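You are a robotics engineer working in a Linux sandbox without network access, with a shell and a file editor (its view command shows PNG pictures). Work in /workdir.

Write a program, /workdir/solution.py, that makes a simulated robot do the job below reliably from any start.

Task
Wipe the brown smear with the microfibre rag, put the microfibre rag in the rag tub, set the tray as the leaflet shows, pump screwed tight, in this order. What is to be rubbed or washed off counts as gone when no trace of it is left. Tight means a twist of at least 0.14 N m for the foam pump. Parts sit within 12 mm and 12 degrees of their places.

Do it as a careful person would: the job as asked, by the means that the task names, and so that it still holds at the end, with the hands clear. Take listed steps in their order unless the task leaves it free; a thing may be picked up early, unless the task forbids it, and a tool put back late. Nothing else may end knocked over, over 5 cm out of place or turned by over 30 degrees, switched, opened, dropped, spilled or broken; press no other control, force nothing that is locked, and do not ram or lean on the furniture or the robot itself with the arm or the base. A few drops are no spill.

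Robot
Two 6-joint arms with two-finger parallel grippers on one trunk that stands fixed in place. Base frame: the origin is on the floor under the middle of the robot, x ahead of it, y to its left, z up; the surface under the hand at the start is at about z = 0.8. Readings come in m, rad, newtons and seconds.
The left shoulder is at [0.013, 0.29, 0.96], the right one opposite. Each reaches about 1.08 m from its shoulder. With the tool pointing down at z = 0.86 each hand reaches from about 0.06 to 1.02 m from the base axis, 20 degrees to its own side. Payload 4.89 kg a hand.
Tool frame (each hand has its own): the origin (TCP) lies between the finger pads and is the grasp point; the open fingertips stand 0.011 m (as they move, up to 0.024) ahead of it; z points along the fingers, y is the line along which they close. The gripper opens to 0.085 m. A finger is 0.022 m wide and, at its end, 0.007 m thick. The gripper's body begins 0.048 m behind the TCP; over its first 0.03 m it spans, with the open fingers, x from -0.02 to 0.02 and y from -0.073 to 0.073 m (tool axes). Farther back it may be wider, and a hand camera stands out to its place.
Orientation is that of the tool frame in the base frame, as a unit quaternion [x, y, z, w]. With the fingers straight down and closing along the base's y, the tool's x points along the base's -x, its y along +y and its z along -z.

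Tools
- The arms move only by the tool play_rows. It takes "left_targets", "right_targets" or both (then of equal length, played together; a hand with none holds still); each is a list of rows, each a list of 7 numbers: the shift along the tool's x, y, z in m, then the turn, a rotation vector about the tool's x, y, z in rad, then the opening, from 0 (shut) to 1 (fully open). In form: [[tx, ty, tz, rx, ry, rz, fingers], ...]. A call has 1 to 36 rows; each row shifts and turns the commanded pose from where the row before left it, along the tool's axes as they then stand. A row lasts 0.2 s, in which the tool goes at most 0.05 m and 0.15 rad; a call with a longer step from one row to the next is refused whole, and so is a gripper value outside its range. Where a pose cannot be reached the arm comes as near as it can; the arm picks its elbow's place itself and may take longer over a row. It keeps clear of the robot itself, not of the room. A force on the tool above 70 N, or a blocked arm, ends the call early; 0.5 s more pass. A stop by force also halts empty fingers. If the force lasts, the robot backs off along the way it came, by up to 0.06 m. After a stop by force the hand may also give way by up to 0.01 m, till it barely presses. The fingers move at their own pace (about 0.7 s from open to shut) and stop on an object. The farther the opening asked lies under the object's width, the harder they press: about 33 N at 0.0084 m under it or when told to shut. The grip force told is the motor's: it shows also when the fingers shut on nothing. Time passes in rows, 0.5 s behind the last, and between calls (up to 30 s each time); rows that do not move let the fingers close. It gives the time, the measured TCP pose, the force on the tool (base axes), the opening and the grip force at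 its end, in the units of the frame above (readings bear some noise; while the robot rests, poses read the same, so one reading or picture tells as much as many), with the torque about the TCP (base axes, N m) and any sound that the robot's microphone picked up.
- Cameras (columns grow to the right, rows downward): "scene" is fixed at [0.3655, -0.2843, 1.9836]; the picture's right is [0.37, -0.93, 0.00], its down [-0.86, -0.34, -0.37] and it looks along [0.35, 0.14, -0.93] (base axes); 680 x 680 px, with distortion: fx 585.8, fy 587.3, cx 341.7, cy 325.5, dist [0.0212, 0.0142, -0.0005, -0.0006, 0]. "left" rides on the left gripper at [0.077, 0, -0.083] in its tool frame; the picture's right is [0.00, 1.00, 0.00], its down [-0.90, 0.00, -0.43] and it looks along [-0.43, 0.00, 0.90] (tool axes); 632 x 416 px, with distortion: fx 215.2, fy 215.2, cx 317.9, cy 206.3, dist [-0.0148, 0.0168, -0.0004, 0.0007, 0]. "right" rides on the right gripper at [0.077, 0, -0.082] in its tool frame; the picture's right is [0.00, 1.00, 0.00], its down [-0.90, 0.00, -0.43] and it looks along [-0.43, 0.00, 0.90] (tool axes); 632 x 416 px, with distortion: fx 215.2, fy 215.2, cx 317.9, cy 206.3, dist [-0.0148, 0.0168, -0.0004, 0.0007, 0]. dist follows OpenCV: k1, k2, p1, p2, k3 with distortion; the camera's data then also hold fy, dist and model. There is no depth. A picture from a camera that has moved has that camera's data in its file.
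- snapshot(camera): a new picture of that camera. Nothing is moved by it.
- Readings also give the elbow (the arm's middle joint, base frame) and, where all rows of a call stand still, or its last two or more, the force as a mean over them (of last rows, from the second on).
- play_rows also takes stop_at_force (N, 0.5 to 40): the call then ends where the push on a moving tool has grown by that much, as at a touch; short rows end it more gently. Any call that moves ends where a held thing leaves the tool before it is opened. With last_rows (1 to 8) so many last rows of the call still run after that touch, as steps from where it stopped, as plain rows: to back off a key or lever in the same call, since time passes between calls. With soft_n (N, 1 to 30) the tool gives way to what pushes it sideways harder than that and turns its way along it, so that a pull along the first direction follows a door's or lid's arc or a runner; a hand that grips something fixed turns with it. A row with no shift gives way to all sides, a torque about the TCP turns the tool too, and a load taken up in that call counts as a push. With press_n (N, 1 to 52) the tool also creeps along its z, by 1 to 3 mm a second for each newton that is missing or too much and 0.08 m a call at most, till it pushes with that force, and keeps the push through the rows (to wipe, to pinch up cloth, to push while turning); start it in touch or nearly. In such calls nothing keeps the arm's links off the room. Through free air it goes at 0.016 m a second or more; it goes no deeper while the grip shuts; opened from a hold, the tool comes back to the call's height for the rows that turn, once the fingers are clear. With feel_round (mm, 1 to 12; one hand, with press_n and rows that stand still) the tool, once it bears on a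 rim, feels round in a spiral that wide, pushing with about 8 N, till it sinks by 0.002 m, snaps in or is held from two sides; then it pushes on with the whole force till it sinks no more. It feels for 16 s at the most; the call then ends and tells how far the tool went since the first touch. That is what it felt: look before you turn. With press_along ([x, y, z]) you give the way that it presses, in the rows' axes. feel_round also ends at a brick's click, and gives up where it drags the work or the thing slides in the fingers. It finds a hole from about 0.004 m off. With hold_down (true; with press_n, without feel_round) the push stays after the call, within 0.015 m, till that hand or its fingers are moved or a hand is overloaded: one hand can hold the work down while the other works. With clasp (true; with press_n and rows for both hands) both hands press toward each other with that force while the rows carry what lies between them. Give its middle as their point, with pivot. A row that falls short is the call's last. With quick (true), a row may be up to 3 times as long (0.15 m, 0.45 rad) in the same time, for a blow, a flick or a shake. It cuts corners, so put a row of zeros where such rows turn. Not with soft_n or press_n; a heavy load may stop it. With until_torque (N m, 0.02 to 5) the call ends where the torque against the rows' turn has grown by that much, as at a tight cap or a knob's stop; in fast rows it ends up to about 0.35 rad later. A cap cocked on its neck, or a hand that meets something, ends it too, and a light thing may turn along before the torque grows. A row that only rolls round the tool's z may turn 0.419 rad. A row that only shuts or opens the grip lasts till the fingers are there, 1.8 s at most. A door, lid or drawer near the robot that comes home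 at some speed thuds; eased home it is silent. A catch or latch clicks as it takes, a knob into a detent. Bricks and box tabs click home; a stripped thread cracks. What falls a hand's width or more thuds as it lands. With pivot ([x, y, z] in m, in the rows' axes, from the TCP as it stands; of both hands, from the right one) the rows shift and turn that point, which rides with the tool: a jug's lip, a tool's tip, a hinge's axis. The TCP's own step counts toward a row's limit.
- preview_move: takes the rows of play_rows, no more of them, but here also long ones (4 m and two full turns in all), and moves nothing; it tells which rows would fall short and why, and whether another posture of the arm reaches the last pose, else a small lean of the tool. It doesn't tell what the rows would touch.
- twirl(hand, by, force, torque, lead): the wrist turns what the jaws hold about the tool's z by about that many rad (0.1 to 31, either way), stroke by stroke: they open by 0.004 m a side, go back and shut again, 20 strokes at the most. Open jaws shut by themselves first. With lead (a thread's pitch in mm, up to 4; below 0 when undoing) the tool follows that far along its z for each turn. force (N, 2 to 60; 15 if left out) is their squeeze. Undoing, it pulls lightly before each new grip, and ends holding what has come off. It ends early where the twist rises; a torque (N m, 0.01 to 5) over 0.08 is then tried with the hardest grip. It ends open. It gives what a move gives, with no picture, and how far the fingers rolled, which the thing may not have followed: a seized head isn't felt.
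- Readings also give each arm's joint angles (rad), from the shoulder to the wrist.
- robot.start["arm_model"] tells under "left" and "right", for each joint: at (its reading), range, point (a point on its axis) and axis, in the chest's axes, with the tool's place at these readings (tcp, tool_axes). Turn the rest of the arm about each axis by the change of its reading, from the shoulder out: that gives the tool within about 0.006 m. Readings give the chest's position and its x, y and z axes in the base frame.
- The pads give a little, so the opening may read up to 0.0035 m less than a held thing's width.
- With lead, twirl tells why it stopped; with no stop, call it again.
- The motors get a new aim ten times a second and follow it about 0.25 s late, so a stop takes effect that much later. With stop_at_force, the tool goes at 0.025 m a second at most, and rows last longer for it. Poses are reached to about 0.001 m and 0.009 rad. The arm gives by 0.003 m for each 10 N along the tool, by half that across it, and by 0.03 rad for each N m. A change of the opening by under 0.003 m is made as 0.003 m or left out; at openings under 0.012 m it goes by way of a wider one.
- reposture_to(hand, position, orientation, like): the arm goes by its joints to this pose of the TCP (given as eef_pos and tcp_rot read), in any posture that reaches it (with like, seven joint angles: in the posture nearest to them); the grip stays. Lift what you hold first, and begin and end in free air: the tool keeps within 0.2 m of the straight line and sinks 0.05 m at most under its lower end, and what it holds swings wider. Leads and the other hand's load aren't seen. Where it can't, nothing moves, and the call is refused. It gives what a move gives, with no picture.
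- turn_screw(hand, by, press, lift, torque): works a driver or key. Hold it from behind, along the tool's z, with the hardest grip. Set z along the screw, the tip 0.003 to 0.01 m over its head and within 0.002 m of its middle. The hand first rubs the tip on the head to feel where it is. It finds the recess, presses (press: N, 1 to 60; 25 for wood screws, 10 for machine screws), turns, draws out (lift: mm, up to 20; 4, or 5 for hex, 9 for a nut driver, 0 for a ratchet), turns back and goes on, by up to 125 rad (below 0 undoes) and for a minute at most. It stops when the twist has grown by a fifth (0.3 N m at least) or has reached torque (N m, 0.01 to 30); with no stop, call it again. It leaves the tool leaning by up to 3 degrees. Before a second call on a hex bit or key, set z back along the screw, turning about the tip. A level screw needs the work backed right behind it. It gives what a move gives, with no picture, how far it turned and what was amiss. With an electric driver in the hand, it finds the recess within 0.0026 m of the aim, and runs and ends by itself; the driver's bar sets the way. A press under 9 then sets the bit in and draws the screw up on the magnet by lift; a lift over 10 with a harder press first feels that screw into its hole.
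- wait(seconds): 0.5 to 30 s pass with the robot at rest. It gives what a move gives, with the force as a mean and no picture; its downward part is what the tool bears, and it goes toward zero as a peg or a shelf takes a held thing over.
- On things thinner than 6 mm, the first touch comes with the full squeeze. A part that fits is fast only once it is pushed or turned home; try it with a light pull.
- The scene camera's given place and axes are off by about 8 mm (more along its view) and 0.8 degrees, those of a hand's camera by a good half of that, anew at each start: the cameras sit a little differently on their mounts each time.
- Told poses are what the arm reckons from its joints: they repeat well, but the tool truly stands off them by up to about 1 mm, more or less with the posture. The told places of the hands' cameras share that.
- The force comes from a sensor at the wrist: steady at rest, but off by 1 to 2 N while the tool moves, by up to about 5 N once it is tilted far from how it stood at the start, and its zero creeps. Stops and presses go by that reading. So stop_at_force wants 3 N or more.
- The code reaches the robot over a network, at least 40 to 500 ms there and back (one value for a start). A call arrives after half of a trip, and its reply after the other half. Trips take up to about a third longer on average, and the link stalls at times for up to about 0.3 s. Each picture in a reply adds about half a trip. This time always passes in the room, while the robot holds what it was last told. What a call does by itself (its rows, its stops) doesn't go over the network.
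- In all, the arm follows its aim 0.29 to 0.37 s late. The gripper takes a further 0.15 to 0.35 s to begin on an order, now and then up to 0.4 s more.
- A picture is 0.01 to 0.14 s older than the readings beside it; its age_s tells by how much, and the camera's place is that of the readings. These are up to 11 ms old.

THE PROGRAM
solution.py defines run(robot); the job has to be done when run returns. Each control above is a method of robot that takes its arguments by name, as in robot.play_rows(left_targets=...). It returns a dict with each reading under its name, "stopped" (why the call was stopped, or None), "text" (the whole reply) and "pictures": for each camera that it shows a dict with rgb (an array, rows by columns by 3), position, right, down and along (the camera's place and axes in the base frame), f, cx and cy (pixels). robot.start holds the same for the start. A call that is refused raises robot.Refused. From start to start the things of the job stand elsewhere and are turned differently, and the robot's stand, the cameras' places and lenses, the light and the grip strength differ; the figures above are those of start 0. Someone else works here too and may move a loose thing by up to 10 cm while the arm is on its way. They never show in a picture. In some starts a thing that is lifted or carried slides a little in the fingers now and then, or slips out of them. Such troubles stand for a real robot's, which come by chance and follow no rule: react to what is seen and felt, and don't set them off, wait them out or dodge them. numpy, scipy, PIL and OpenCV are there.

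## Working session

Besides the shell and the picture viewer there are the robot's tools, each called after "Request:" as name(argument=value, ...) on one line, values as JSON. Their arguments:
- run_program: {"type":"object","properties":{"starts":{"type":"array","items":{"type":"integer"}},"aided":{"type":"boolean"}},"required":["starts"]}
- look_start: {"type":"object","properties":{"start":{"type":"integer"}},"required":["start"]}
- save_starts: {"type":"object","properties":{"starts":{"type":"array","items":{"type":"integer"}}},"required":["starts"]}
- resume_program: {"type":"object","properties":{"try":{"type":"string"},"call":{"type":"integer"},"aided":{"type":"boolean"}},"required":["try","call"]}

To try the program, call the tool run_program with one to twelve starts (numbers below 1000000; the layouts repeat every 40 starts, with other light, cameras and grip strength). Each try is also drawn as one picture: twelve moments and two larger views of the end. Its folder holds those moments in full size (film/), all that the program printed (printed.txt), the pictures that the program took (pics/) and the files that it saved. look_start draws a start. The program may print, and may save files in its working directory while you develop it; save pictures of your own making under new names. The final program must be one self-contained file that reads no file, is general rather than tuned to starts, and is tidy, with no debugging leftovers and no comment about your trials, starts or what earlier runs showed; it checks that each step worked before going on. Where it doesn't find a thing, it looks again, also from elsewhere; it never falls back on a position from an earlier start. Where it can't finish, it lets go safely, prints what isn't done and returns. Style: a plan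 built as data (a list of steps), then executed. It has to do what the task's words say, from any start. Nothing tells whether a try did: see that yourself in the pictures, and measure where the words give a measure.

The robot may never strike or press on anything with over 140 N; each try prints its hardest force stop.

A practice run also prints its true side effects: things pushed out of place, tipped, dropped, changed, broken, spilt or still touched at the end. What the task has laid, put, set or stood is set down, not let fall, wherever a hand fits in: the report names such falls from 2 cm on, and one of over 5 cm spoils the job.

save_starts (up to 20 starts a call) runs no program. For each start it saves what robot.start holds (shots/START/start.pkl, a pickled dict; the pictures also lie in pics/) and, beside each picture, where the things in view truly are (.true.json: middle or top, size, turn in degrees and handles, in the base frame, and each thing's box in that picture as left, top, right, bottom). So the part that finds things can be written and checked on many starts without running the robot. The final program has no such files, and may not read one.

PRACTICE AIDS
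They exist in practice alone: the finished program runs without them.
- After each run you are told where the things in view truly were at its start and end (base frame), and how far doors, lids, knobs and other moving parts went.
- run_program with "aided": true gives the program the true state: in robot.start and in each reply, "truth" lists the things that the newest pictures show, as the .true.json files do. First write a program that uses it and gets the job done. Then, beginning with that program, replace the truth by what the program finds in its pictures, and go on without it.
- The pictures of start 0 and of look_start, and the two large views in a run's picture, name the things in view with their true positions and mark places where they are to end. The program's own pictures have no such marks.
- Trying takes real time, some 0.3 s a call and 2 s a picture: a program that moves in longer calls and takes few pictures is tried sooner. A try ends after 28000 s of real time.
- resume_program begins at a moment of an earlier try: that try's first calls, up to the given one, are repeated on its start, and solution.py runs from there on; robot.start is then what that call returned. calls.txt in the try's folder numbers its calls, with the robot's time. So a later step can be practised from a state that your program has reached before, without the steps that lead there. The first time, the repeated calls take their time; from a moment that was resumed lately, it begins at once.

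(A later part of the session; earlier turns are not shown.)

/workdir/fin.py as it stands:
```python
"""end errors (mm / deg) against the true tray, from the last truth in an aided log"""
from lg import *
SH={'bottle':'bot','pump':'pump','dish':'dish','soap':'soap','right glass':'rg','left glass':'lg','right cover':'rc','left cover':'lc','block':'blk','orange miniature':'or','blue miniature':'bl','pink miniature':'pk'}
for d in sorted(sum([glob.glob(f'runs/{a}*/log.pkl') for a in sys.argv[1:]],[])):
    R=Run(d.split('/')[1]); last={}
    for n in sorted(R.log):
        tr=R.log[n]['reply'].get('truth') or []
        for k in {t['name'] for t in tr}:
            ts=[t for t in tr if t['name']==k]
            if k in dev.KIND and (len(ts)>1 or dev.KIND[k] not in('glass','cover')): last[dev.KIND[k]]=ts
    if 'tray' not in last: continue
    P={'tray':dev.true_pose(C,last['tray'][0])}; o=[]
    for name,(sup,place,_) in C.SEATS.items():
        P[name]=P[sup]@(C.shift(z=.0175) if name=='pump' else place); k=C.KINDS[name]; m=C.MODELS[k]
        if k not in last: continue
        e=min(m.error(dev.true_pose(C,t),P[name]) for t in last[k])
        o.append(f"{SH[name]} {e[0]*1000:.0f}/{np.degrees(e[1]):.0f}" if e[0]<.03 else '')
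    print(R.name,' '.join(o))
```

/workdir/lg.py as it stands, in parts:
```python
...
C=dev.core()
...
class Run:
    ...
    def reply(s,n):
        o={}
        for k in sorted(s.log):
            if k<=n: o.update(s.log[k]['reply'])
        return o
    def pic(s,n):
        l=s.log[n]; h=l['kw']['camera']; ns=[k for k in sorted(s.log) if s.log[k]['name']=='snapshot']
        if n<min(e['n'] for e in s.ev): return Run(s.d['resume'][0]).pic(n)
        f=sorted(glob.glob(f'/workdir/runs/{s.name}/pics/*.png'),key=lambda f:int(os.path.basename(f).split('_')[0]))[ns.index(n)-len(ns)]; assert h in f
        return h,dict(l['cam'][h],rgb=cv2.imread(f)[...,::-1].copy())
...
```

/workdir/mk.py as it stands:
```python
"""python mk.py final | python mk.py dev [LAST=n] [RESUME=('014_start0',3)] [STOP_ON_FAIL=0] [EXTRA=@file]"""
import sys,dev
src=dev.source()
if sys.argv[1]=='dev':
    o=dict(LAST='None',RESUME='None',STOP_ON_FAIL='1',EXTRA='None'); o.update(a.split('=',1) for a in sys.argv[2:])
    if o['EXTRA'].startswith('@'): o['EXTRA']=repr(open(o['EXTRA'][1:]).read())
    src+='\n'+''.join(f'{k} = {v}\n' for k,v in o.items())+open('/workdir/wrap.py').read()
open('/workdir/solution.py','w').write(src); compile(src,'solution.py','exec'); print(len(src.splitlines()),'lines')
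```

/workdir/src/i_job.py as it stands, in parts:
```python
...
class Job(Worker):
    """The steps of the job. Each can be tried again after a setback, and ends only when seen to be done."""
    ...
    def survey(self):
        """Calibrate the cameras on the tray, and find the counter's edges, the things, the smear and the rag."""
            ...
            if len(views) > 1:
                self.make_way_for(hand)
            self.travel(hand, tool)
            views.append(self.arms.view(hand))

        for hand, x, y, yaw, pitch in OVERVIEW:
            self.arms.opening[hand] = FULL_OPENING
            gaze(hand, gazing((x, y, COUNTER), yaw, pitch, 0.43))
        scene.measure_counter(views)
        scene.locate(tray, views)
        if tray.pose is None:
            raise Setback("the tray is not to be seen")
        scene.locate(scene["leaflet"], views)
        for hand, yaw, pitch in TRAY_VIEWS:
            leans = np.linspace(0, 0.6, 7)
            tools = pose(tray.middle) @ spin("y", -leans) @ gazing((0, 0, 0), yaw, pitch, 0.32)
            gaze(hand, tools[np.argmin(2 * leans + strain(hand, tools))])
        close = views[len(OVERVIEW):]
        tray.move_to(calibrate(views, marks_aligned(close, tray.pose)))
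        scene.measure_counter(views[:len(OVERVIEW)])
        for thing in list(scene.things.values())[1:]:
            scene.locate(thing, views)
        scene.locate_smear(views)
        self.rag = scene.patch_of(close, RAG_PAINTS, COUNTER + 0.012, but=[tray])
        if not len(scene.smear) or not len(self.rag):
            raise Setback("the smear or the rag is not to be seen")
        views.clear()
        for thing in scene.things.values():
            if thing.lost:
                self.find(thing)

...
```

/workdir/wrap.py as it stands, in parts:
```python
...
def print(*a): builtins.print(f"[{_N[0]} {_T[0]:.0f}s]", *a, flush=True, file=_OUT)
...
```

Request:
run_program(starts=[1004,1008,1009,1011,1013,1014,1015,1016,1018,1019,1020,1023], aided=true)

```text
start 1004: the program ran to its end; ended at 848 s after 344 calls; force stops 0; side effects: none; picture: runs/024_start1004/film.png
truly, at the start (base frame, m): microfibre rag middle [0.64, -0.086, 0.807], its own corners [[0.537, -0.043, 0.805], [0.533, -0.055, 0.808], [0.731, -0.033, 0.807], [0.735, -0.031, 0.805]], 53% lying open; brown smear middle [0.578, 0.185, 0.8], turned -90.0 degrees; tub top [0.64, 0.397, 0.804], turned -92.0 degrees; guest tray middle [0.644, -0.087, 0.812], turned -93.0 degrees; foam wash bottle middle [0.667, -0.492, 0.862], turned 81.0 degrees; miniature block middle [0.396, -0.418, 0.812], turned -16.0 degrees; body lotion miniature middle [0.871, -0.495, 0.841], turned -75.0 degrees; mouth rinse miniature middle [0.562, -0.569, 0.841], turned -107.0 degrees; face gel miniature middle [0.889, -0.329, 0.841], turned -83.0 degrees; tooth glass middle [0.756, 0.159, 0.843], turned 94.0 degrees; glass cover middle [0.644, 0.155, 0.808], turned 146.0 degrees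; tooth glass middle [0.934, 0.204, 0.843], turned -78.0 degrees; glass cover middle [0.63, 0.255, 0.808], turned -179.0 degrees; china dish middle [0.418, -0.549, 0.808], turned -29.0 degrees; guest soap middle [0.627, -0.285, 0.811], turned -7.0 degrees; foam pump middle [0.666, -0.361, 0.811], turned -122.0 degrees
truly, at the end (base frame, m): microfibre rag middle [0.632, 0.387, 0.817], its own corners [[0.639, 0.351, 0.805], [0.654, 0.336, 0.805], [0.606, 0.335, 0.806], [0.611, 0.358, 0.811]], 31% lying open; guest tray middle [0.644, -0.087, 0.812], turned -93.0 degrees; foam wash bottle middle [0.726, -0.089, 0.866], turned -95.0 degrees; miniature block middle [0.566, -0.083, 0.816], turned 87.0 degrees; body lotion miniature middle [0.568, -0.044, 0.85], turned -91.0 degrees; mouth rinse miniature middle [0.566, -0.083, 0.85], turned -90.0 degrees; face gel miniature middle [0.564, -0.123, 0.85], turned -92.0 degrees; tooth glass middle [0.658, -0.176, 0.847], turned 67.0 degrees; glass cover middle [0.658, -0.177, 0.884], turned 111.0 degrees; tooth glass middle [0.667, 0.001, 0.847], turned -153.0 degrees; glass cover middle [0.667, 0.001, 0.884], turned 167.0 degrees; china dish middle [0.645, -0.087, 0.812], turned 87.0 degrees; guest soap middle [0.644, -0.087, 0.819], turned 87.0 degrees; foam pump middle [0.718, -0.089, 0.904], turned -95.0 degrees

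start 1008: the program ran to its end; ended at 806 s after 352 calls; force stops 0; side effects: none; picture: runs/024_start1008/film.png
truly, at the start (base frame, m): microfibre rag middle [0.695, -0.138, 0.807], its own corners [[0.587, -0.106, 0.805], [0.585, -0.118, 0.808], [0.779, -0.076, 0.807], [0.783, -0.074, 0.805]], 53% lying open; brown smear middle [0.628, 0.135, 0.8], turned -90.0 degrees; tub top [0.677, 0.371, 0.804], turned -72.0 degrees; guest tray middle [0.699, -0.138, 0.812], turned -87.0 degrees; foam wash bottle middle [0.68, -0.68, 0.862], turned -72.0 degrees; miniature block middle [0.656, -0.47, 0.812], turned 155.0 degrees; body lotion miniature middle [0.701, -0.573, 0.841], turned -4.0 degrees; mouth rinse miniature middle [0.439, -0.456, 0.841], turned -62.0 degrees; face gel miniature middle [0.75, -0.342, 0.841], turned -11.0 degrees; tooth glass middle [0.928, 0.14, 0.843], turned -13.0 degrees; glass cover middle [0.797, 0.135, 0.808], turned 26.0 degrees; tooth glass middle [0.684, 0.196, 0.843], turned -179.0 degrees; glass cover middle [0.686, 0.11, 0.808], turned -158.0 degrees; china dish middle [0.807, -0.503, 0.808], turned 64.0 degrees; guest soap middle [0.964, -0.542, 0.811], turned 33.0 degrees; foam pump middle [0.545, -0.373, 0.811], turned -61.0 degrees
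truly, at the end (base frame, m): microfibre rag middle [0.671, 0.375, 0.816], its own corners [[0.633, 0.388, 0.805], [0.586, 0.37, 0.808], [0.656, 0.434, 0.806], [0.652, 0.431, 0.805]], 34% lying open; tub top [0.677, 0.371, 0.804], turned -72.0 degrees; guest tray middle [0.699, -0.138, 0.812], turned -87.0 degrees; foam wash bottle middle [0.784, -0.134, 0.866], turned -90.0 degrees; miniature block middle [0.62, -0.142, 0.816], turned -87.0 degrees; body lotion miniature middle [0.618, -0.102, 0.85], turned -84.0 degrees; mouth rinse miniature middle [0.62, -0.143, 0.85], turned -85.0 degrees; face gel miniature middle [0.622, -0.182, 0.85], turned -86.0 degrees; tooth glass middle [0.721, -0.226, 0.847], turned -30.0 degrees; glass cover middle [0.721, -0.225, 0.884], turned -2.0 degrees; tooth glass middle [0.711, -0.048, 0.847], turned 166.0 degrees; glass cover middle [0.711, -0.047, 0.884], turned -159.0 degrees; china dish middle [0.699, -0.138, 0.812], turned 93.0 degrees; guest soap middle [0.699, -0.138, 0.819], turned 93.0 degrees; foam pump middle [0.776, -0.134, 0.904], turned -86.0 degrees

start 1009: the program did not end by itself; ended at 54 s after 24 calls; force stops 0; side effects: none; picture: runs/024_start1009/film.png
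truly, at the start (base frame, m): microfibre rag middle [0.599, -0.103, 0.807], its own corners [[0.492, -0.069, 0.805], [0.49, -0.081, 0.808], [0.685, -0.042, 0.807], [0.689, -0.04, 0.805]], 53% lying open; brown smear middle [0.628, 0.185, 0.8], turned -90.0 degrees; tub top [0.694, 0.392, 0.804], turned -92.0 degrees; guest tray middle [0.603, -0.103, 0.812], turned -88.0 degrees; foam wash bottle middle [0.784, -0.415, 0.862], turned 164.0 degrees; miniature block middle [0.649, -0.377, 0.812], turned -105.0 degrees; body lotion miniature middle [0.44, -0.409, 0.841], turned -138.0 degrees; mouth rinse miniature middle [0.628, -0.613, 0.841], turned -161.0 degrees; face gel miniature middle [0.641, -0.495, 0.841], turned 157.0 degrees; tooth glass middle [0.753, 0.188, 0.843], turned -178.0 degrees; glass cover middle [0.879, 0.173, 0.808], turned -82.0 degrees; tooth glass middle [0.654, 0.215, 0.843], turned 166.0 degrees; glass cover middle [0.555, 0.146, 0.808], turned 98.0 degrees; china dish middle [0.512, -0.495, 0.808], turned -7.0 degrees; guest soap middle [0.986, -0.452, 0.811], turned 4.0 degrees; foam pump middle [0.523, -0.35, 0.811], turned -24.0 degrees
truly, at the end (base frame, m): microfibre rag middle [0.599, -0.103, 0.807], its own corners [[0.492, -0.069, 0.805], [0.49, -0.081, 0.808], [0.685, -0.042, 0.807], [0.689, -0.04, 0.805]], 53% lying open; brown smear middle [0.628, 0.185, 0.8], turned -90.0 degrees; guest tray middle [0.603, -0.103, 0.812], turned -88.0 degrees; foam wash bottle middle [0.784, -0.415, 0.862], turned 164.0 degrees; miniature block middle [0.649, -0.377, 0.812], turned -105.0 degrees; body lotion miniature middle [0.44, -0.409, 0.841], turned -138.0 degrees; mouth rinse miniature middle [0.628, -0.613, 0.841], turned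 -161.0 degrees; face gel miniature middle [0.641, -0.495, 0.841], turned 157.0 degrees; tooth glass middle [0.753, 0.188, 0.843], turned -178.0 degrees; glass cover middle [0.879, 0.173, 0.808], turned -82.0 degrees; tooth glass middle [0.654, 0.215, 0.843], turned 166.0 degrees; glass cover middle [0.555, 0.146, 0.808], turned 98.0 degrees; china dish middle [0.512, -0.495, 0.808], turned -7.0 degrees; guest soap middle [0.986, -0.452, 0.811], turned 4.0 degrees; foam pump middle [0.523, -0.35, 0.811], turned -24.0 degrees; pump stand middle [0.823, -0.335, 0.851], turned -90.0 degrees

start 1011: the program ran to its end; ended at 732 s after 340 calls; force stops 0; side effects: none; picture: runs/024_start1011/film.png
truly, at the start (base frame, m): microfibre rag middle [0.664, -0.103, 0.807], its own corners [[0.563, -0.053, 0.805], [0.559, -0.065, 0.808], [0.757, -0.056, 0.807], [0.762, -0.054, 0.805]], 53% lying open; brown smear middle [0.578, 0.185, 0.8], turned -90.0 degrees; tub top [0.767, 0.387, 0.804], turned -90.0 degrees; guest tray middle [0.667, -0.104, 0.812], turned -97.0 degrees; foam wash bottle middle [0.655, -0.546, 0.862], turned -150.0 degrees; miniature block middle [0.528, -0.372, 0.812], turned 36.0 degrees; body lotion miniature middle [0.623, -0.642, 0.841], turned -5.0 degrees; mouth rinse miniature middle [0.868, -0.468, 0.841], turned 83.0 degrees; face gel miniature middle [0.944, -0.54, 0.841], turned -84.0 degrees; tooth glass middle [0.803, 0.173, 0.843], turned 123.0 degrees; glass cover middle [0.531, 0.154, 0.808], turned -156.0 degrees; tooth glass middle [0.899, 0.208, 0.843], turned 92.0 degrees; glass cover middle [0.69, 0.18, 0.808], turned -160.0 degrees; china dish middle [0.359, -0.449, 0.808], turned 39.0 degrees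; guest soap middle [0.767, -0.48, 0.811], turned -61.0 degrees; foam pump middle [0.906, -0.397, 0.811], turned 86.0 degrees
truly, at the end (base frame, m): microfibre rag middle [0.771, 0.392, 0.819], its own corners [[0.718, 0.412, 0.805], [0.705, 0.393, 0.805], [0.798, 0.445, 0.805], [0.79, 0.437, 0.806]], 29% lying open; tub top [0.767, 0.387, 0.804], turned -90.0 degrees; guest tray middle [0.668, -0.104, 0.812], turned -97.0 degrees; foam wash bottle middle [0.751, -0.115, 0.866], turned -96.0 degrees; miniature block middle [0.59, -0.094, 0.816], turned 84.0 degrees; body lotion miniature middle [0.594, -0.054, 0.85], turned -96.0 degrees; mouth rinse miniature middle [0.59, -0.094, 0.85], turned -97.0 degrees; face gel miniature middle [0.585, -0.133, 0.85], turned -97.0 degrees; tooth glass middle [0.695, -0.017, 0.847], turned 109.0 degrees; glass cover middle [0.695, -0.017, 0.884], turned -153.0 degrees; tooth glass middle [0.675, -0.194, 0.847], turned 66.0 degrees; glass cover middle [0.674, -0.195, 0.884], turned 176.0 degrees; china dish middle [0.667, -0.104, 0.812], turned -97.0 degrees; guest soap middle [0.666, -0.105, 0.819], turned -96.0 degrees; foam pump middle [0.743, -0.114, 0.904], turned -96.0 degrees

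start 1013: the program ran to its end; ended at 798 s after 352 calls; force stops 0; side effects: none; picture: runs/024_start1013/film.png
truly, at the start (base frame, m): microfibre rag middle [0.629, -0.11, 0.807], its own corners [[0.524, -0.072, 0.805], [0.521, -0.084, 0.808], [0.717, -0.052, 0.807], [0.721, -0.05, 0.805]], 53% lying open; brown smear middle [0.678, 0.185, 0.8], turned -90.0 degrees; tub top [0.867, 0.355, 0.804], turned -78.0 degrees; guest tray middle [0.633, -0.11, 0.812], turned -90.0 degrees; foam wash bottle middle [0.787, -0.472, 0.862], turned -18.0 degrees; miniature block middle [0.51, -0.342, 0.812], turned 150.0 degrees; body lotion miniature middle [0.568, -0.479, 0.841], turned -8.0 degrees; mouth rinse miniature middle [0.705, -0.594, 0.841], turned 178.0 degrees; face gel miniature middle [0.945, -0.514, 0.841], turned -8.0 degrees; tooth glass middle [0.845, 0.032, 0.843], turned 155.0 degrees; glass cover middle [0.895, 0.157, 0.808], turned -163.0 degrees; tooth glass middle [0.612, 0.174, 0.843], turned 92.0 degrees; glass cover middle [0.706, 0.098, 0.808], turned -23.0 degrees; china dish middle [0.708, -0.36, 0.808], turned -91.0 degrees; guest soap middle [0.787, -0.316, 0.811], turned -162.0 degrees; foam pump middle [1.002, -0.393, 0.811], turned 24.0 degrees
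truly, at the end (base frame, m): microfibre rag middle [0.866, 0.356, 0.818], its own corners [[0.821, 0.379, 0.805], [0.816, 0.365, 0.805], [0.895, 0.427, 0.807], [0.894, 0.429, 0.805]], 31% lying open; tub top [0.867, 0.355, 0.804], turned -78.0 degrees; guest tray middle [0.633, -0.11, 0.812], turned -90.0 degrees; foam wash bottle middle [0.719, -0.109, 0.866], turned -92.0 degrees; miniature block middle [0.554, -0.109, 0.816], turned 90.0 degrees; body lotion miniature middle [0.554, -0.069, 0.85], turned -96.0 degrees; mouth rinse miniature middle [0.554, -0.109, 0.85], turned -93.0 degrees; face gel miniature middle [0.554, -0.149, 0.85], turned -91.0 degrees; tooth glass middle [0.65, -0.2, 0.847], turned 136.0 degrees; glass cover middle [0.651, -0.021, 0.884], turned 177.0 degrees; tooth glass middle [0.651, -0.021, 0.847], turned 66.0 degrees; glass cover middle [0.649, -0.2, 0.884], turned -49.0 degrees; china dish middle [0.633, -0.11, 0.812], turned -90.0 degrees; guest soap middle [0.633, -0.11, 0.819], turned -90.0 degrees; foam pump middle [0.711, -0.109, 0.904], turned -91.0 degrees

start 1014: the program ran to its end; ended at 713 s after 353 calls; force stops 0; side effects: none; picture: runs/024_start1014/film.png
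truly, at the start (base frame, m): microfibre rag middle [0.656, -0.103, 0.807], its own corners [[0.552, -0.06, 0.805], [0.548, -0.072, 0.808], [0.746, -0.05, 0.807], [0.751, -0.048, 0.805]], 53% lying open; brown smear middle [0.578, 0.185, 0.8], turned -90.0 degrees; tub top [0.588, 0.433, 0.804], turned -72.0 degrees; guest tray middle [0.66, -0.104, 0.812], turned -93.0 degrees; foam wash bottle middle [0.682, -0.453, 0.862], turned -113.0 degrees; miniature block middle [0.674, -0.592, 0.812], turned -94.0 degrees; body lotion miniature middle [0.667, -0.351, 0.841], turned 18.0 degrees; mouth rinse miniature middle [0.846, -0.364, 0.841], turned 108.0 degrees; face gel miniature middle [0.465, -0.288, 0.841], turned 5.0 degrees; tooth glass middle [0.712, 0.135, 0.843], turned 166.0 degrees; glass cover middle [0.518, 0.136, 0.808], turned 128.0 degrees; tooth glass middle [0.795, 0.271, 0.843], turned -175.0 degrees; glass cover middle [0.622, 0.272, 0.808], turned -103.0 degrees; china dish middle [0.524, -0.413, 0.808], turned -20.0 degrees; guest soap middle [0.775, -0.501, 0.811], turned 46.0 degrees; foam pump middle [0.904, -0.539, 0.811], turned 57.0 degrees
truly, at the end (base frame, m): microfibre rag middle [0.589, 0.44, 0.818], its own corners [[0.552, 0.437, 0.805], [0.534, 0.42, 0.805], [0.577, 0.499, 0.807], [0.571, 0.497, 0.805]], 31% lying open; tub top [0.588, 0.433, 0.804], turned -72.0 degrees; guest tray middle [0.659, -0.104, 0.812], turned -93.0 degrees; foam wash bottle middle [0.744, -0.107, 0.866], turned -92.0 degrees; miniature block middle [0.582, -0.098, 0.816], turned -93.0 degrees; body lotion miniature middle [0.583, -0.058, 0.85], turned -89.0 degrees; mouth rinse miniature middle [0.582, -0.098, 0.85], turned -95.0 degrees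; face gel miniature middle [0.58, -0.138, 0.85], turned -92.0 degrees; tooth glass middle [0.672, -0.195, 0.847], turned -173.0 degrees; glass cover middle [0.683, -0.018, 0.884], turned 109.0 degrees; tooth glass middle [0.683, -0.017, 0.847], turned 169.0 degrees; glass cover middle [0.672, -0.196, 0.884], turned -148.0 degrees; china dish middle [0.659, -0.104, 0.812], turned 87.0 degrees; guest soap middle [0.659, -0.105, 0.819], turned 87.0 degrees; foam pump middle [0.736, -0.107, 0.904], turned -95.0 degrees; rag tub middle [0.588, 0.433, 0.822], turned -72.0 degrees

start 1015: the program ran to its end; ended at 817 s after 366 calls; force stops 0; side effects: none; picture: runs/024_start1015/film.png
truly, at the start (base frame, m): microfibre rag middle [0.588, -0.125, 0.807], its own corners [[0.485, -0.081, 0.805], [0.481, -0.093, 0.808], [0.679, -0.072, 0.807], [0.683, -0.07, 0.805]], 53% lying open; brown smear middle [0.578, 0.135, 0.8], turned -90.0 degrees; tub top [0.596, 0.351, 0.804], turned -113.0 degrees; guest tray middle [0.592, -0.125, 0.812], turned -93.0 degrees; foam wash bottle middle [0.615, -0.372, 0.862], turned 154.0 degrees; miniature block middle [0.638, -0.62, 0.812], turned -163.0 degrees; body lotion miniature middle [0.663, -0.512, 0.841], turned -122.0 degrees; mouth rinse miniature middle [0.493, -0.323, 0.841], turned -15.0 degrees; face gel miniature middle [0.486, -0.488, 0.841], turned -160.0 degrees; tooth glass middle [0.542, 0.16, 0.843], turned -53.0 degrees; glass cover middle [0.905, 0.115, 0.808], turned -164.0 degrees; tooth glass middle [0.806, 0.06, 0.843], turned 76.0 degrees; glass cover middle [0.67, 0.127, 0.808], turned -129.0 degrees; china dish middle [0.382, -0.465, 0.808], turned 77.0 degrees; guest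 soap middle [0.8, -0.584, 0.811], turned 97.0 degrees; foam pump middle [0.771, -0.454, 0.817], turned 21.0 degrees
truly, at the end (base frame, m): microfibre rag middle [0.602, 0.362, 0.816], its own corners [[0.609, 0.399, 0.805], [0.593, 0.42, 0.805], [0.679, 0.373, 0.805], [0.674, 0.377, 0.805]], 34% lying open; tub top [0.596, 0.351, 0.804], turned -113.0 degrees; guest tray middle [0.592, -0.125, 0.812], turned -93.0 degrees; foam wash bottle middle [0.676, -0.13, 0.866], turned -91.0 degrees; miniature block middle [0.514, -0.122, 0.816], turned -93.0 degrees; body lotion miniature middle [0.517, -0.082, 0.85], turned -93.0 degrees; mouth rinse miniature middle [0.514, -0.123, 0.85], turned -94.0 degrees; face gel miniature middle [0.512, -0.163, 0.85], turned -93.0 degrees; tooth glass middle [0.616, -0.038, 0.847], turned -82.0 degrees; glass cover middle [0.616, -0.038, 0.884], turned 174.0 degrees; tooth glass middle [0.606, -0.215, 0.847], turned 52.0 degrees; glass cover middle [0.606, -0.216, 0.884], turned -170.0 degrees; china dish middle [0.593, -0.125, 0.812], turned 87.0 degrees; guest soap middle [0.594, -0.125, 0.819], turned 86.0 degrees; foam pump middle [0.668, -0.13, 0.904], turned -92.0 degrees; rag tub middle [0.596, 0.351, 0.822], turned -113.0 degrees

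start 1016: the program ran to its end; ended at 772 s after 343 calls; force stops 0; side effects: none; picture: runs/024_start1016/film.png
truly, at the start (base frame, m): microfibre rag middle [0.697, -0.035, 0.807], its own corners [[0.587, -0.011, 0.805], [0.586, -0.023, 0.808], [0.776, 0.035, 0.807], [0.78, 0.037, 0.805]], 53% lying open; brown smear middle [0.678, 0.235, 0.8], turned -90.0 degrees; tub top [0.814, 0.457, 0.804], turned -118.0 degrees; guest tray middle [0.701, -0.034, 0.812], turned -82.0 degrees; foam wash bottle middle [0.79, -0.286, 0.862], turned 36.0 degrees; miniature block middle [0.533, -0.344, 0.812], turned -71.0 degrees; body lotion miniature middle [0.996, -0.302, 0.841], turned -178.0 degrees; mouth rinse miniature middle [0.645, -0.285, 0.841], turned 62.0 degrees; face gel miniature middle [0.698, -0.255, 0.841], turned 68.0 degrees; tooth glass middle [0.622, 0.205, 0.843], turned 136.0 degrees; glass cover middle [0.769, 0.202, 0.808], turned -10.0 degrees; tooth glass middle [0.919, 0.29, 0.843], turned 4.0 degrees; glass cover middle [0.901, 0.217, 0.808], turned -89.0 degrees; china dish middle [0.806, -0.575, 0.808], turned -119.0 degrees; guest soap middle [0.565, -0.48, 0.811], turned 46.0 degrees; foam pump middle [0.91, -0.381, 0.811], turned -63.0 degrees
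truly, at the end (base frame, m): microfibre rag middle [0.814, 0.466, 0.816], its own corners [[0.807, 0.494, 0.805], [0.784, 0.497, 0.805], [0.855, 0.51, 0.807], [0.851, 0.512, 0.805]], 33% lying open; tub top [0.814, 0.457, 0.804], turned -118.0 degrees; guest tray middle [0.701, -0.034, 0.812], turned -82.0 degrees; foam wash bottle middle [0.783, -0.024, 0.866], turned -88.0 degrees; miniature block middle [0.623, -0.045, 0.816], turned -83.0 degrees; body lotion miniature middle [0.619, -0.005, 0.85], turned -88.0 degrees; mouth rinse miniature middle [0.624, -0.045, 0.85], turned -84.0 degrees; face gel miniature middle [0.629, -0.085, 0.85], turned -82.0 degrees; tooth glass middle [0.707, 0.057, 0.847], turned 147.0 degrees; glass cover middle [0.731, -0.12, 0.884], turned -18.0 degrees; tooth glass middle [0.731, -0.12, 0.847], turned -20.0 degrees; glass cover middle [0.707, 0.056, 0.884], turned -103.0 degrees; china dish middle [0.701, -0.035, 0.812], turned -82.0 degrees; guest soap middle [0.702, -0.035, 0.819], turned 98.0 degrees; foam pump middle [0.776, -0.024, 0.904], turned -83.0 degrees

start 1018: the program ran to its end; ended at 815 s after 354 calls; force stops 0; side effects: none; picture: runs/024_start1018/film.png
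truly, at the start (base frame, m): microfibre rag middle [0.709, -0.05, 0.807], its own corners [[0.603, -0.012, 0.805], [0.6, -0.024, 0.808], [0.797, 0.008, 0.807], [0.801, 0.01, 0.805]], 53% lying open; brown smear middle [0.628, 0.235, 0.8], turned -90.0 degrees; tub top [0.675, 0.418, 0.804], turned -105.0 degrees; guest tray middle [0.713, -0.05, 0.812], turned -90.0 degrees; foam wash bottle middle [0.818, -0.401, 0.862], turned 48.0 degrees; miniature block middle [0.495, -0.358, 0.812], turned 69.0 degrees; body lotion miniature middle [0.574, -0.452, 0.841], turned -12.0 degrees; mouth rinse miniature middle [0.92, -0.306, 0.841], turned -159.0 degrees; face gel miniature middle [0.63, -0.242, 0.841], turned 82.0 degrees; tooth glass middle [0.787, 0.189, 0.843], turned 4.0 degrees; glass cover middle [0.593, 0.216, 0.808], turned -87.0 degrees; tooth glass middle [0.757, 0.267, 0.843], turned -87.0 degrees; glass cover middle [0.946, 0.275, 0.808], turned -91.0 degrees; china dish middle [0.677, -0.532, 0.808], turned 43.0 degrees; guest soap middle [0.811, -0.598, 0.811], turned 44.0 degrees; foam pump middle [0.684, -0.322, 0.817], turned -113.0 degrees
truly, at the end (base frame, m): microfibre rag middle [0.676, 0.415, 0.817], its own corners [[0.676, 0.371, 0.805], [0.692, 0.376, 0.805], [0.606, 0.396, 0.805], [0.634, 0.395, 0.805]], 29% lying open; tub top [0.677, 0.426, 0.804], turned -106.0 degrees; guest tray middle [0.713, -0.05, 0.812], turned -90.0 degrees; foam wash bottle middle [0.799, -0.052, 0.866], turned -92.0 degrees; miniature block middle [0.635, -0.05, 0.816], turned 90.0 degrees; body lotion miniature middle [0.634, -0.01, 0.85], turned -93.0 degrees; mouth rinse miniature middle [0.635, -0.049, 0.85], turned -93.0 degrees; face gel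 miniature middle [0.635, -0.09, 0.85], turned -90.0 degrees; tooth glass middle [0.732, -0.139, 0.847], turned -23.0 degrees; glass cover middle [0.732, 0.04, 0.884], turned -118.0 degrees; tooth glass middle [0.732, 0.041, 0.847], turned -121.0 degrees; glass cover middle [0.732, -0.139, 0.884], turned -122.0 degrees; china dish middle [0.713, -0.05, 0.812], turned -90.0 degrees; guest soap middle [0.715, -0.05, 0.819], turned 90.0 degrees; foam pump middle [0.791, -0.052, 0.904], turned -89.0 degrees

start 1019: the program ran to its end; ended at 837 s after 336 calls; force stops 0; side effects: none; picture: runs/024_start1019/film.png
truly, at the start (base frame, m): microfibre rag middle [0.709, -0.1, 0.807], its own corners [[0.603, -0.062, 0.805], [0.6, -0.074, 0.808], [0.797, -0.042, 0.807], [0.801, -0.04, 0.805]], 53% lying open; brown smear middle [0.628, 0.185, 0.8], turned -90.0 degrees; tub top [0.826, 0.301, 0.804], turned -93.0 degrees; guest tray middle [0.713, -0.1, 0.812], turned -90.0 degrees; foam wash bottle middle [0.67, -0.622, 0.862], turned -122.0 degrees; miniature block middle [0.467, -0.267, 0.812], turned -149.0 degrees; body lotion miniature middle [0.84, -0.41, 0.841], turned 11.0 degrees; mouth rinse miniature middle [0.495, -0.477, 0.841], turned 123.0 degrees; face gel miniature middle [0.895, -0.503, 0.841], turned 67.0 degrees; tooth glass middle [0.81, 0.17, 0.843], turned 2.0 degrees; glass cover middle [0.597, 0.121, 0.808], turned -83.0 degrees; tooth glass middle [0.908, 0.174, 0.843], turned 95.0 degrees; glass cover middle [0.598, 0.221, 0.808], turned 121.0 degrees; china dish middle [0.602, -0.394, 0.808], turned 174.0 degrees; guest soap middle [0.987, -0.501, 0.811], turned -115.0 degrees; foam pump middle [0.934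, -0.372, 0.811], turned 65.0 degrees
truly, at the end (base frame, m): microfibre rag middle [0.824, 0.311, 0.817], its own corners [[0.786, 0.347, 0.806], [0.779, 0.335, 0.805], [0.847, 0.366, 0.805], [0.838, 0.358, 0.805]], 32% lying open; tub top [0.826, 0.301, 0.804], turned -93.0 degrees; guest tray middle [0.713, -0.1, 0.812], turned -90.0 degrees; foam wash bottle middle [0.798, -0.1, 0.866], turned -90.0 degrees; miniature block middle [0.634, -0.101, 0.816], turned -90.0 degrees; body lotion miniature middle [0.635, -0.062, 0.85], turned -86.0 degrees; mouth rinse miniature middle [0.634, -0.102, 0.85], turned -92.0 degrees; face gel miniature middle [0.635, -0.141, 0.85], turned -90.0 degrees; tooth glass middle [0.73, -0.19, 0.847], turned -24.0 degrees; glass cover middle [0.73, -0.013, 0.884], turned -98.0 degrees; tooth glass middle [0.731, -0.012, 0.847], turned 58.0 degrees; glass cover middle [0.73, -0.19, 0.884], turned 109.0 degrees; china dish middle [0.714, -0.1, 0.812], turned -90.0 degrees; guest soap middle [0.714, -0.1, 0.819], turned -90.0 degrees; foam pump middle [0.791, -0.1, 0.904], turned -91.0 degrees

start 1020: the program ran to its end; ended at 810 s after 332 calls; force stops 0; side effects: none; picture: runs/024_start1020/film.png
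truly, at the start (base frame, m): microfibre rag middle [0.699, -0.16, 0.807], its own corners [[0.592, -0.126, 0.805], [0.589, -0.139, 0.808], [0.784, -0.099, 0.807], [0.789, -0.097, 0.805]], 54% lying open; brown smear middle [0.628, 0.135, 0.8], turned -90.0 degrees; tub top [0.787, 0.359, 0.804], turned -106.0 degrees; guest tray middle [0.703, -0.16, 0.812], turned -88.0 degrees; foam wash bottle middle [0.74, -0.37, 0.862], turned -19.0 degrees; miniature block middle [0.537, -0.417, 0.812], turned -133.0 degrees; body lotion miniature middle [0.727, -0.579, 0.841], turned -165.0 degrees; mouth rinse miniature middle [0.794, -0.624, 0.841], turned -19.0 degrees; face gel miniature middle [0.89, -0.436, 0.841], turned -28.0 degrees; tooth glass middle [0.837, 0.153, 0.843], turned 146.0 degrees; glass cover middle [0.823, 0.045, 0.808], turned 91.0 degrees; tooth glass middle [0.571, 0.099, 0.843], turned 119.0 degrees; glass cover middle [0.694, 0.13, 0.808], turned 62.0 degrees; china dish middle [0.67, -0.672, 0.808], turned 28.0 degrees; guest soap middle [0.803, -0.468, 0.811], turned 160.0 degrees; foam pump middle [0.841, -0.538, 0.811], turned -112.0 degrees
truly, at the end (base frame, m): microfibre rag middle [0.786, 0.357, 0.816], its own corners [[0.783, 0.302, 0.805], [0.809, 0.298, 0.805], [0.708, 0.336, 0.805], [0.748, 0.36, 0.813]], 35% lying open; tub top [0.787, 0.359, 0.804], turned -106.0 degrees; guest tray middle [0.703, -0.16, 0.812], turned -88.0 degrees; foam wash bottle middle [0.788, -0.157, 0.866], turned -90.0 degrees; miniature block middle [0.624, -0.164, 0.816], turned -88.0 degrees; body lotion miniature middle [0.623, -0.124, 0.85], turned -91.0 degrees; mouth rinse miniature middle [0.624, -0.163, 0.85], turned -85.0 degrees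; face gel miniature middle [0.625, -0.205, 0.85], turned -85.0 degrees; tooth glass middle [0.724, -0.248, 0.847], turned 117.0 degrees; glass cover middle [0.725, -0.248, 0.884], turned 76.0 degrees; tooth glass middle [0.716, -0.071, 0.847], turned 102.0 degrees; glass cover middle [0.715, -0.07, 0.884], turned 63.0 degrees; china dish middle [0.703, -0.16, 0.812], turned 92.0 degrees; guest soap middle [0.705, -0.16, 0.819], turned 92.0 degrees; foam pump middle [0.78, -0.157, 0.904], turned -88.0 degrees

start 1023: the program ran to its end; ended at 842 s after 367 calls; force stops 0; side effects: none; picture: runs/024_start1023/film.png
truly, at the start (base frame, m): microfibre rag middle [0.734, -0.148, 0.807], its own corners [[0.633, -0.098, 0.805], [0.629, -0.109, 0.808], [0.827, -0.1, 0.807], [0.832, -0.099, 0.805]], 52% lying open; brown smear middle [0.678, 0.135, 0.8], turned -90.0 degrees; tub top [0.711, 0.354, 0.804], turned -105.0 degrees; guest tray middle [0.738, -0.148, 0.812], turned -97.0 degrees; foam wash bottle middle [0.945, -0.476, 0.862], turned -3.0 degrees; miniature block middle [0.595, -0.435, 0.812], turned -18.0 degrees; body lotion miniature middle [1.101, -0.425, 0.841], turned 141.0 degrees; mouth rinse miniature middle [0.795, -0.384, 0.841], turned -73.0 degrees; face gel miniature middle [0.708, -0.4, 0.841], turned -27.0 degrees; tooth glass middle [0.847, 0.07, 0.843], turned -101.0 degrees; glass cover middle [0.726, 0.14, 0.808], turned -122.0 degrees; tooth glass middle [0.921, 0.157, 0.843], turned -99.0 degrees; glass cover middle [0.828, 0.187, 0.808], turned -127.0 degrees; china dish middle [0.55, -0.556, 0.808], turned 23.0 degrees; guest soap middle [0.67, -0.704, 0.811], turned 80.0 degrees; foam pump middle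 [0.869, -0.505, 0.811], turned 39.0 degrees
truly, at the end (base frame, m): microfibre rag middle [0.707, 0.351, 0.816], its own corners [[0.706, 0.306, 0.807], [0.719, 0.302, 0.805], [0.637, 0.323, 0.805], [0.639, 0.346, 0.805]], 37% lying open; tub top [0.711, 0.354, 0.804], turned -105.0 degrees; guest tray middle [0.737, -0.148, 0.812], turned -97.0 degrees; foam wash bottle middle [0.822, -0.158, 0.866], turned -99.0 degrees; miniature block middle [0.659, -0.14, 0.816], turned 84.0 degrees; body lotion miniature middle [0.665, -0.1, 0.85], turned -100.0 degrees; mouth rinse miniature middle [0.66, -0.14, 0.85], turned -91.0 degrees; face gel miniature middle [0.655, -0.179, 0.85], turned -96.0 degrees; tooth glass middle [0.745, -0.24, 0.847], turned -115.0 degrees; glass cover middle [0.764, -0.061, 0.884], turned -147.0 degrees; tooth glass middle [0.764, -0.062, 0.847], turned -116.0 degrees; glass cover middle [0.745, -0.241, 0.884], turned -173.0 degrees; china dish middle [0.737, -0.149, 0.812], turned 83.0 degrees; guest soap middle [0.737, -0.148, 0.819], turned 84.0 degrees; foam pump middle [0.814, -0.157, 0.904], turned -94.0 degrees
```

```bash
cd /workdir; export OMP_NUM_THREADS=1; cat > ev.sh <<'E'
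#!/bin/bash
# only the unusual lines
for d in runs/$1_start*; do echo -n "${d#*start}: "; grep -v "done: \|\] take " $d/out.txt | sed -e 's/ miniature//g; s/setback //; s/the //g; s/ [0-9]*s\]/]/; s/pump is tight after/tight/; s/, under a twist of//; s/ m from where it was//; s/NOT DONE \[\] //; s/ m above its place//' | tr '\n' ';' | cut -c1-${W:-700}; echo; done
E
chmod +x ev.sh; ./ev.sh 024; python fin.py 024; cat runs/024_start1009/printed.txt | tail; ls -la runs/024_start1009; tail -3 runs/024_start1009/calls.txt; free -m
```

```text
1004: [32] (clear smear): right cover was not gripped: fingers stand 0.0545 m apart;[35] right cover is 0.099;[177] tight 9.4 rad 0.42 N m;[344] real 1232 cpu 78;

1008: [171] tight 9.5 rad 0.47 N m;[276] STOPPED stopped in row 5 (right hand): held thing left tool; commanded pose is now measured one;[276] (put block in its place): block has slipped out of fingers;[279] block is 0.073;[352] real 1212 cpu 75;

1009: 
1011: [177] tight 9.5 rad 0.49 N m;[340] real 1040 cpu 69;

1013: [31] (clear smear): left glass was not gripped: fingers stand 0.0452 m apart;[34] left glass is 0.070;[183] tight 9.4 rad 0.56 N m;[274] left cover has caught 0.010;[352] real 1224 cpu 74;

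1014: [184] tight 9.5 rad 0.49 N m;[194] (put dish in its place): dish was not gripped: fingers stand 0.0707 m apart;[195] dish is 0.086;[353] real 1046 cpu 70;

1015: [118] pump has caught 0.011;[120] pump has caught 0.012;[174] tight 9.5 rad 0.45 N m;[183] STOPPED stopped in row 3 (right hand): held thing left tool; commanded pose is now measured one;[183] (put dish in its place): dish has slipped out of fingers;[211] STOPPED stopped in row 5 (right hand): held thing left tool; commanded pose is now measured one;[211] (put soap in its place): soap has slipped out of fingers;[213] soap is 0.024;[366] real 1212 cpu 76;

1016: [182] tight 9.5 rad 0.45 N m;[343] real 1185 cpu 75;

1018: [119] pump has caught 0.013;[186] tight 9.6 rad 0.31 N m;[354] real 1267 cpu 80;

1019: [173] tight 9.5 rad 0.37 N m;[336] real 1220 cpu 75;

1020: [119] pump has caught 0.012;[168] tight 9.4 rad 0.56 N m;[332] real 1220 cpu 72;

1023: [169] tight 9.4 rad 0.26 N m;[256] (put left cover in its place): left glass is not where it was;[367] real 1211 cpu 82;

024_start1004 bot 4/2 pump 3/2 dish 1/0 soap 0/0 rg 1/0 lg 1/0 rc 1/0 lc 1/0 blk 1/0 or 2/2 bl 1/3 pk 1/1
024_start1008 bot 1/3 pump 0/1 dish 0/0 soap 0/0 rg 1/0 lg 1/0 rc 1/0 lc 2/0 blk 0/0 or 0/3 bl 1/2 pk 0/1
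024_start1011 bot 1/1 pump 1/1 dish 1/0 soap 2/1 rg 1/0 lg 2/0 rc 1/0 lc 2/0 blk 1/1 or 1/1 bl 1/0 pk 1/0
024_start1013 bot 2/2 pump 2/1 dish 0/0 soap 0/0 rg 1/0 lg 1/0 rc 2/0 lc 1/0 blk 1/0 or 1/6 bl 1/3 pk 1/1
024_start1014 bot 2/1 pump 1/2 dish 0/0 soap 1/0 rg 1/0 lg 2/0 rc 2/0 lc 3/0 blk 3/0 or 2/4 bl 3/2 pk 3/1
024_start1015 bot 1/2 pump 1/1 dish 1/0 soap 2/1 rg 1/0 lg 2/0 rc 2/0 lc 2/0 blk 2/0 or 2/0 bl 3/1 pk 3/0
024_start1016 bot 3/6 pump 1/1 dish 1/0 soap 1/0 rg 1/0 lg 1/0 rc 1/0 lc 2/0 blk 1/1 or 2/6 bl 2/2 pk 1/0
024_start1018 bot 2/2 pump 2/1 dish 0/0 soap 2/0 rg 1/0 lg 2/0 rc 2/0 lc 2/0 blk 1/0 or 0/3 bl 2/3 pk 1/0
024_start1019 bot 1/0 pump 1/1 dish 1/0 soap 1/0 rg 1/0 lg 1/0 rc 2/0 lc 2/0 blk 1/0 or 2/4 bl 2/2 pk 2/0
024_start1020 bot 1/2 pump 0/0 dish 0/0 soap 2/0 rg 1/0 lg 2/0 rc 2/0 lc 3/0 blk 1/0 or 1/3 bl 0/3 pk 2/3
024_start1023 bot 1/2 pump 1/3 dish 1/0 soap 0/1 rg 2/0 lg 1/0 rc 3/0 lc 2/0 blk 2/1 or 2/3 bl 2/6 pk 2/1
total 1088
drwxr-xr-x  4 agent agent   4096 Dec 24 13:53 .
drwxr-xr-x 84 agent agent   4096 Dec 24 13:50 ..
-rw-r--r--  1 agent agent    456 Jan  1  1970 calls.txt
drwxr-xr-x  2 agent agent   4096 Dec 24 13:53 film
-rw-r--r--  1 agent agent 967953 Jan  1  1970 film.png
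-rw-r--r--  1 agent agent      0 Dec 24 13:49 out.txt
drwxr-xr-x  2 agent agent   4096 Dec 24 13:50 pics
-rw-r--r--  1 agent agent      0 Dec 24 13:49 printed.txt
-rw-r--r--  1 agent agent 121282 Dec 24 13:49 solution.py
22 47.2 s snapshot
23 53.3 s play_rows
24 53.8 s snapshot
               total        used        free      shared  buff/cache   available
Mem:            3984         428        3176          13         609        3556
Swap:              0           0           0
```

```bash
cd /workdir; export OMP_NUM_THREADS=1; ls runs/024_start1009/pics | head -30 | tr '\n' ' '; cat /sys/fs/cgroup/memory.max /sys/fs/cgroup/memory.events /sys/fs/cgroup/memory.peak 2>/dev/null; dmesg 2>/dev/null | tail -5; cat > t20.py <<'E'
"""replay the survey of a logged run, with memory and time per stage"""
from lg import *
import resource,time,tracemalloc
R=Run(sys.argv[1])
def rss(): return resource.getrusage(resource.RUSAGE_SELF).ru_maxrss//1024
class Rob:
    def __init__(s): s.start=R.reply(0); s.n=0
    def play_rows(s,**k): s.n+=1; assert R.log[s.n]['name']=='play_rows',s.n; return R.log[s.n]['reply']
    def snapshot(s,camera):
        s.n+=1; h,p=R.pic(s.n); assert h==camera; return dict(R.log[s.n]['reply'],pictures={h:p})
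def spy(o,name):
    f=getattr(o,name)
    def g(*a,**k):
        t=time.process_time(); r0=rss(); out=f(*a,**k)
        if rss()>r0+15 or time.process_time()-t>1.2: print(name,a[1] if name=='locate' else '',f'{time.process_time()-t:.1f}s',r0,'->',rss())
        return out
    setattr(o,name,g)
for n in ('locate','measure_counter','locate_smear','patch_of'): spy(C.Scene,n)
spy(C,'calibrate'); spy(C.Arms,'view'); spy(C.Planner,'route')
print('start',rss()); j=C.Job(Rob()); j.survey(); print('end',rss(),time.process_time())
E
python t20.py 024_start1011
```

```text
000_left.json 000_left.png 000_right.json 000_right.png 000_scene.json 000_scene.png 002_left.json 002_left.png 004_right.json 004_right.png 008_right.json 008_right.png 011_right.json 011_right.png 015_left.json 015_left.png 019_left.json 019_left.png 022_left.json 022_left.png 025_left.json 025_left.png 029_right.json 029_right.png 032_right.json 032_right.png start 125
view  0.2s 125 -> 185
view  0.1s 185 -> 208
view  0.1s 208 -> 225
view  0.1s 225 -> 241
view  0.1s 241 -> 259
view  0.1s 259 -> 276
view  0.1s 311 -> 328
locate the leaflet 2.3s 349 -> 395
locate the stand 4.5s 395 -> 395
locate the bottle 1.2s 395 -> 395
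locate the block 1.3s 395 -> 395
locate the pump 2.6s 395 -> 418
end 418 27.694476373
```

```bash
cd /workdir; for s in 1004 1008 1009 1011 1013 1014 1015 1016; do stat -c '%n %y' runs/024_start$s/solution.py runs/024_start$s/pics runs/024_start$s/film | awk '{printf "%s ", substr($3,1,8)} END{print $1}'; done; python mk.py dev LAST=2
```

```text
13:49:48 14:10:19 14:10:55 runs/024_start1004/film
13:50:41 14:10:53 14:11:29 runs/024_start1008/film
13:49:48 13:50:32 13:53:49 runs/024_start1009/film
13:49:46 14:07:04 14:07:37 runs/024_start1011/film
13:50:15 14:10:37 14:11:08 runs/024_start1013/film
13:49:47 14:07:11 14:07:43 runs/024_start1014/film
13:50:20 14:10:31 14:11:01 runs/024_start1015/film
13:50:17 14:09:59 14:10:37 runs/024_start1016/film
2253 lines
```

Request:
run_program(starts=[1009], aided=true)

```text
start 1009: the program ran to its end; ended at 178 s after 76 calls; force stops 0; side effects: none; picture: runs/025_start1009/film.png
truly, at the start (base frame, m): microfibre rag middle [0.599, -0.103, 0.807], its own corners [[0.492, -0.069, 0.805], [0.49, -0.081, 0.808], [0.685, -0.042, 0.807], [0.689, -0.04, 0.805]], 53% lying open; brown smear middle [0.628, 0.185, 0.8], turned -90.0 degrees; tub top [0.694, 0.392, 0.804], turned -92.0 degrees; guest tray middle [0.603, -0.103, 0.812], turned -88.0 degrees; foam wash bottle middle [0.784, -0.415, 0.862], turned 164.0 degrees; miniature block middle [0.649, -0.377, 0.812], turned -105.0 degrees; body lotion miniature middle [0.44, -0.409, 0.841], turned -138.0 degrees; mouth rinse miniature middle [0.628, -0.613, 0.841], turned -161.0 degrees; face gel miniature middle [0.641, -0.495, 0.841], turned 157.0 degrees; tooth glass middle [0.753, 0.188, 0.843], turned -178.0 degrees; glass cover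 middle [0.879, 0.173, 0.808], turned -82.0 degrees; tooth glass middle [0.654, 0.215, 0.843], turned 166.0 degrees; glass cover middle [0.555, 0.146, 0.808], turned 98.0 degrees; china dish middle [0.512, -0.495, 0.808], turned -7.0 degrees; guest soap middle [0.986, -0.452, 0.811], turned 4.0 degrees; foam pump middle [0.523, -0.35, 0.811], turned -24.0 degrees
truly, at the end (base frame, m): microfibre rag middle [0.599, -0.103, 0.807], its own corners [[0.492, -0.069, 0.805], [0.49, -0.081, 0.808], [0.685, -0.042, 0.807], [0.689, -0.04, 0.805]], 53% lying open; brown smear middle [0.628, 0.185, 0.8], turned -90.0 degrees; tub top [0.694, 0.392, 0.804], turned -92.0 degrees; guest tray middle [0.603, -0.103, 0.812], turned -88.0 degrees; foam wash bottle middle [0.784, -0.415, 0.862], turned 164.0 degrees; miniature block middle [0.649, -0.377, 0.812], turned -105.0 degrees; body lotion miniature middle [0.44, -0.409, 0.841], turned -138.0 degrees; mouth rinse miniature middle [0.628, -0.613, 0.841], turned -161.0 degrees; face gel miniature middle [0.641, -0.495, 0.841], turned 157.0 degrees; tooth glass middle [0.774, 0.103, 0.843], turned -174.0 degrees; glass cover middle [0.879, 0.173, 0.808], turned -82.0 degrees; tooth glass middle [0.486, 0.27, 0.843], turned 164.0 degrees; glass cover middle [0.463, 0.103, 0.808], turned 70.0 degrees; china dish middle [0.512, -0.495, 0.808], turned -7.0 degrees; guest soap middle [0.986, -0.452, 0.811], turned 4.0 degrees; foam pump middle [0.523, -0.35, 0.811], turned -24.0 degrees
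```

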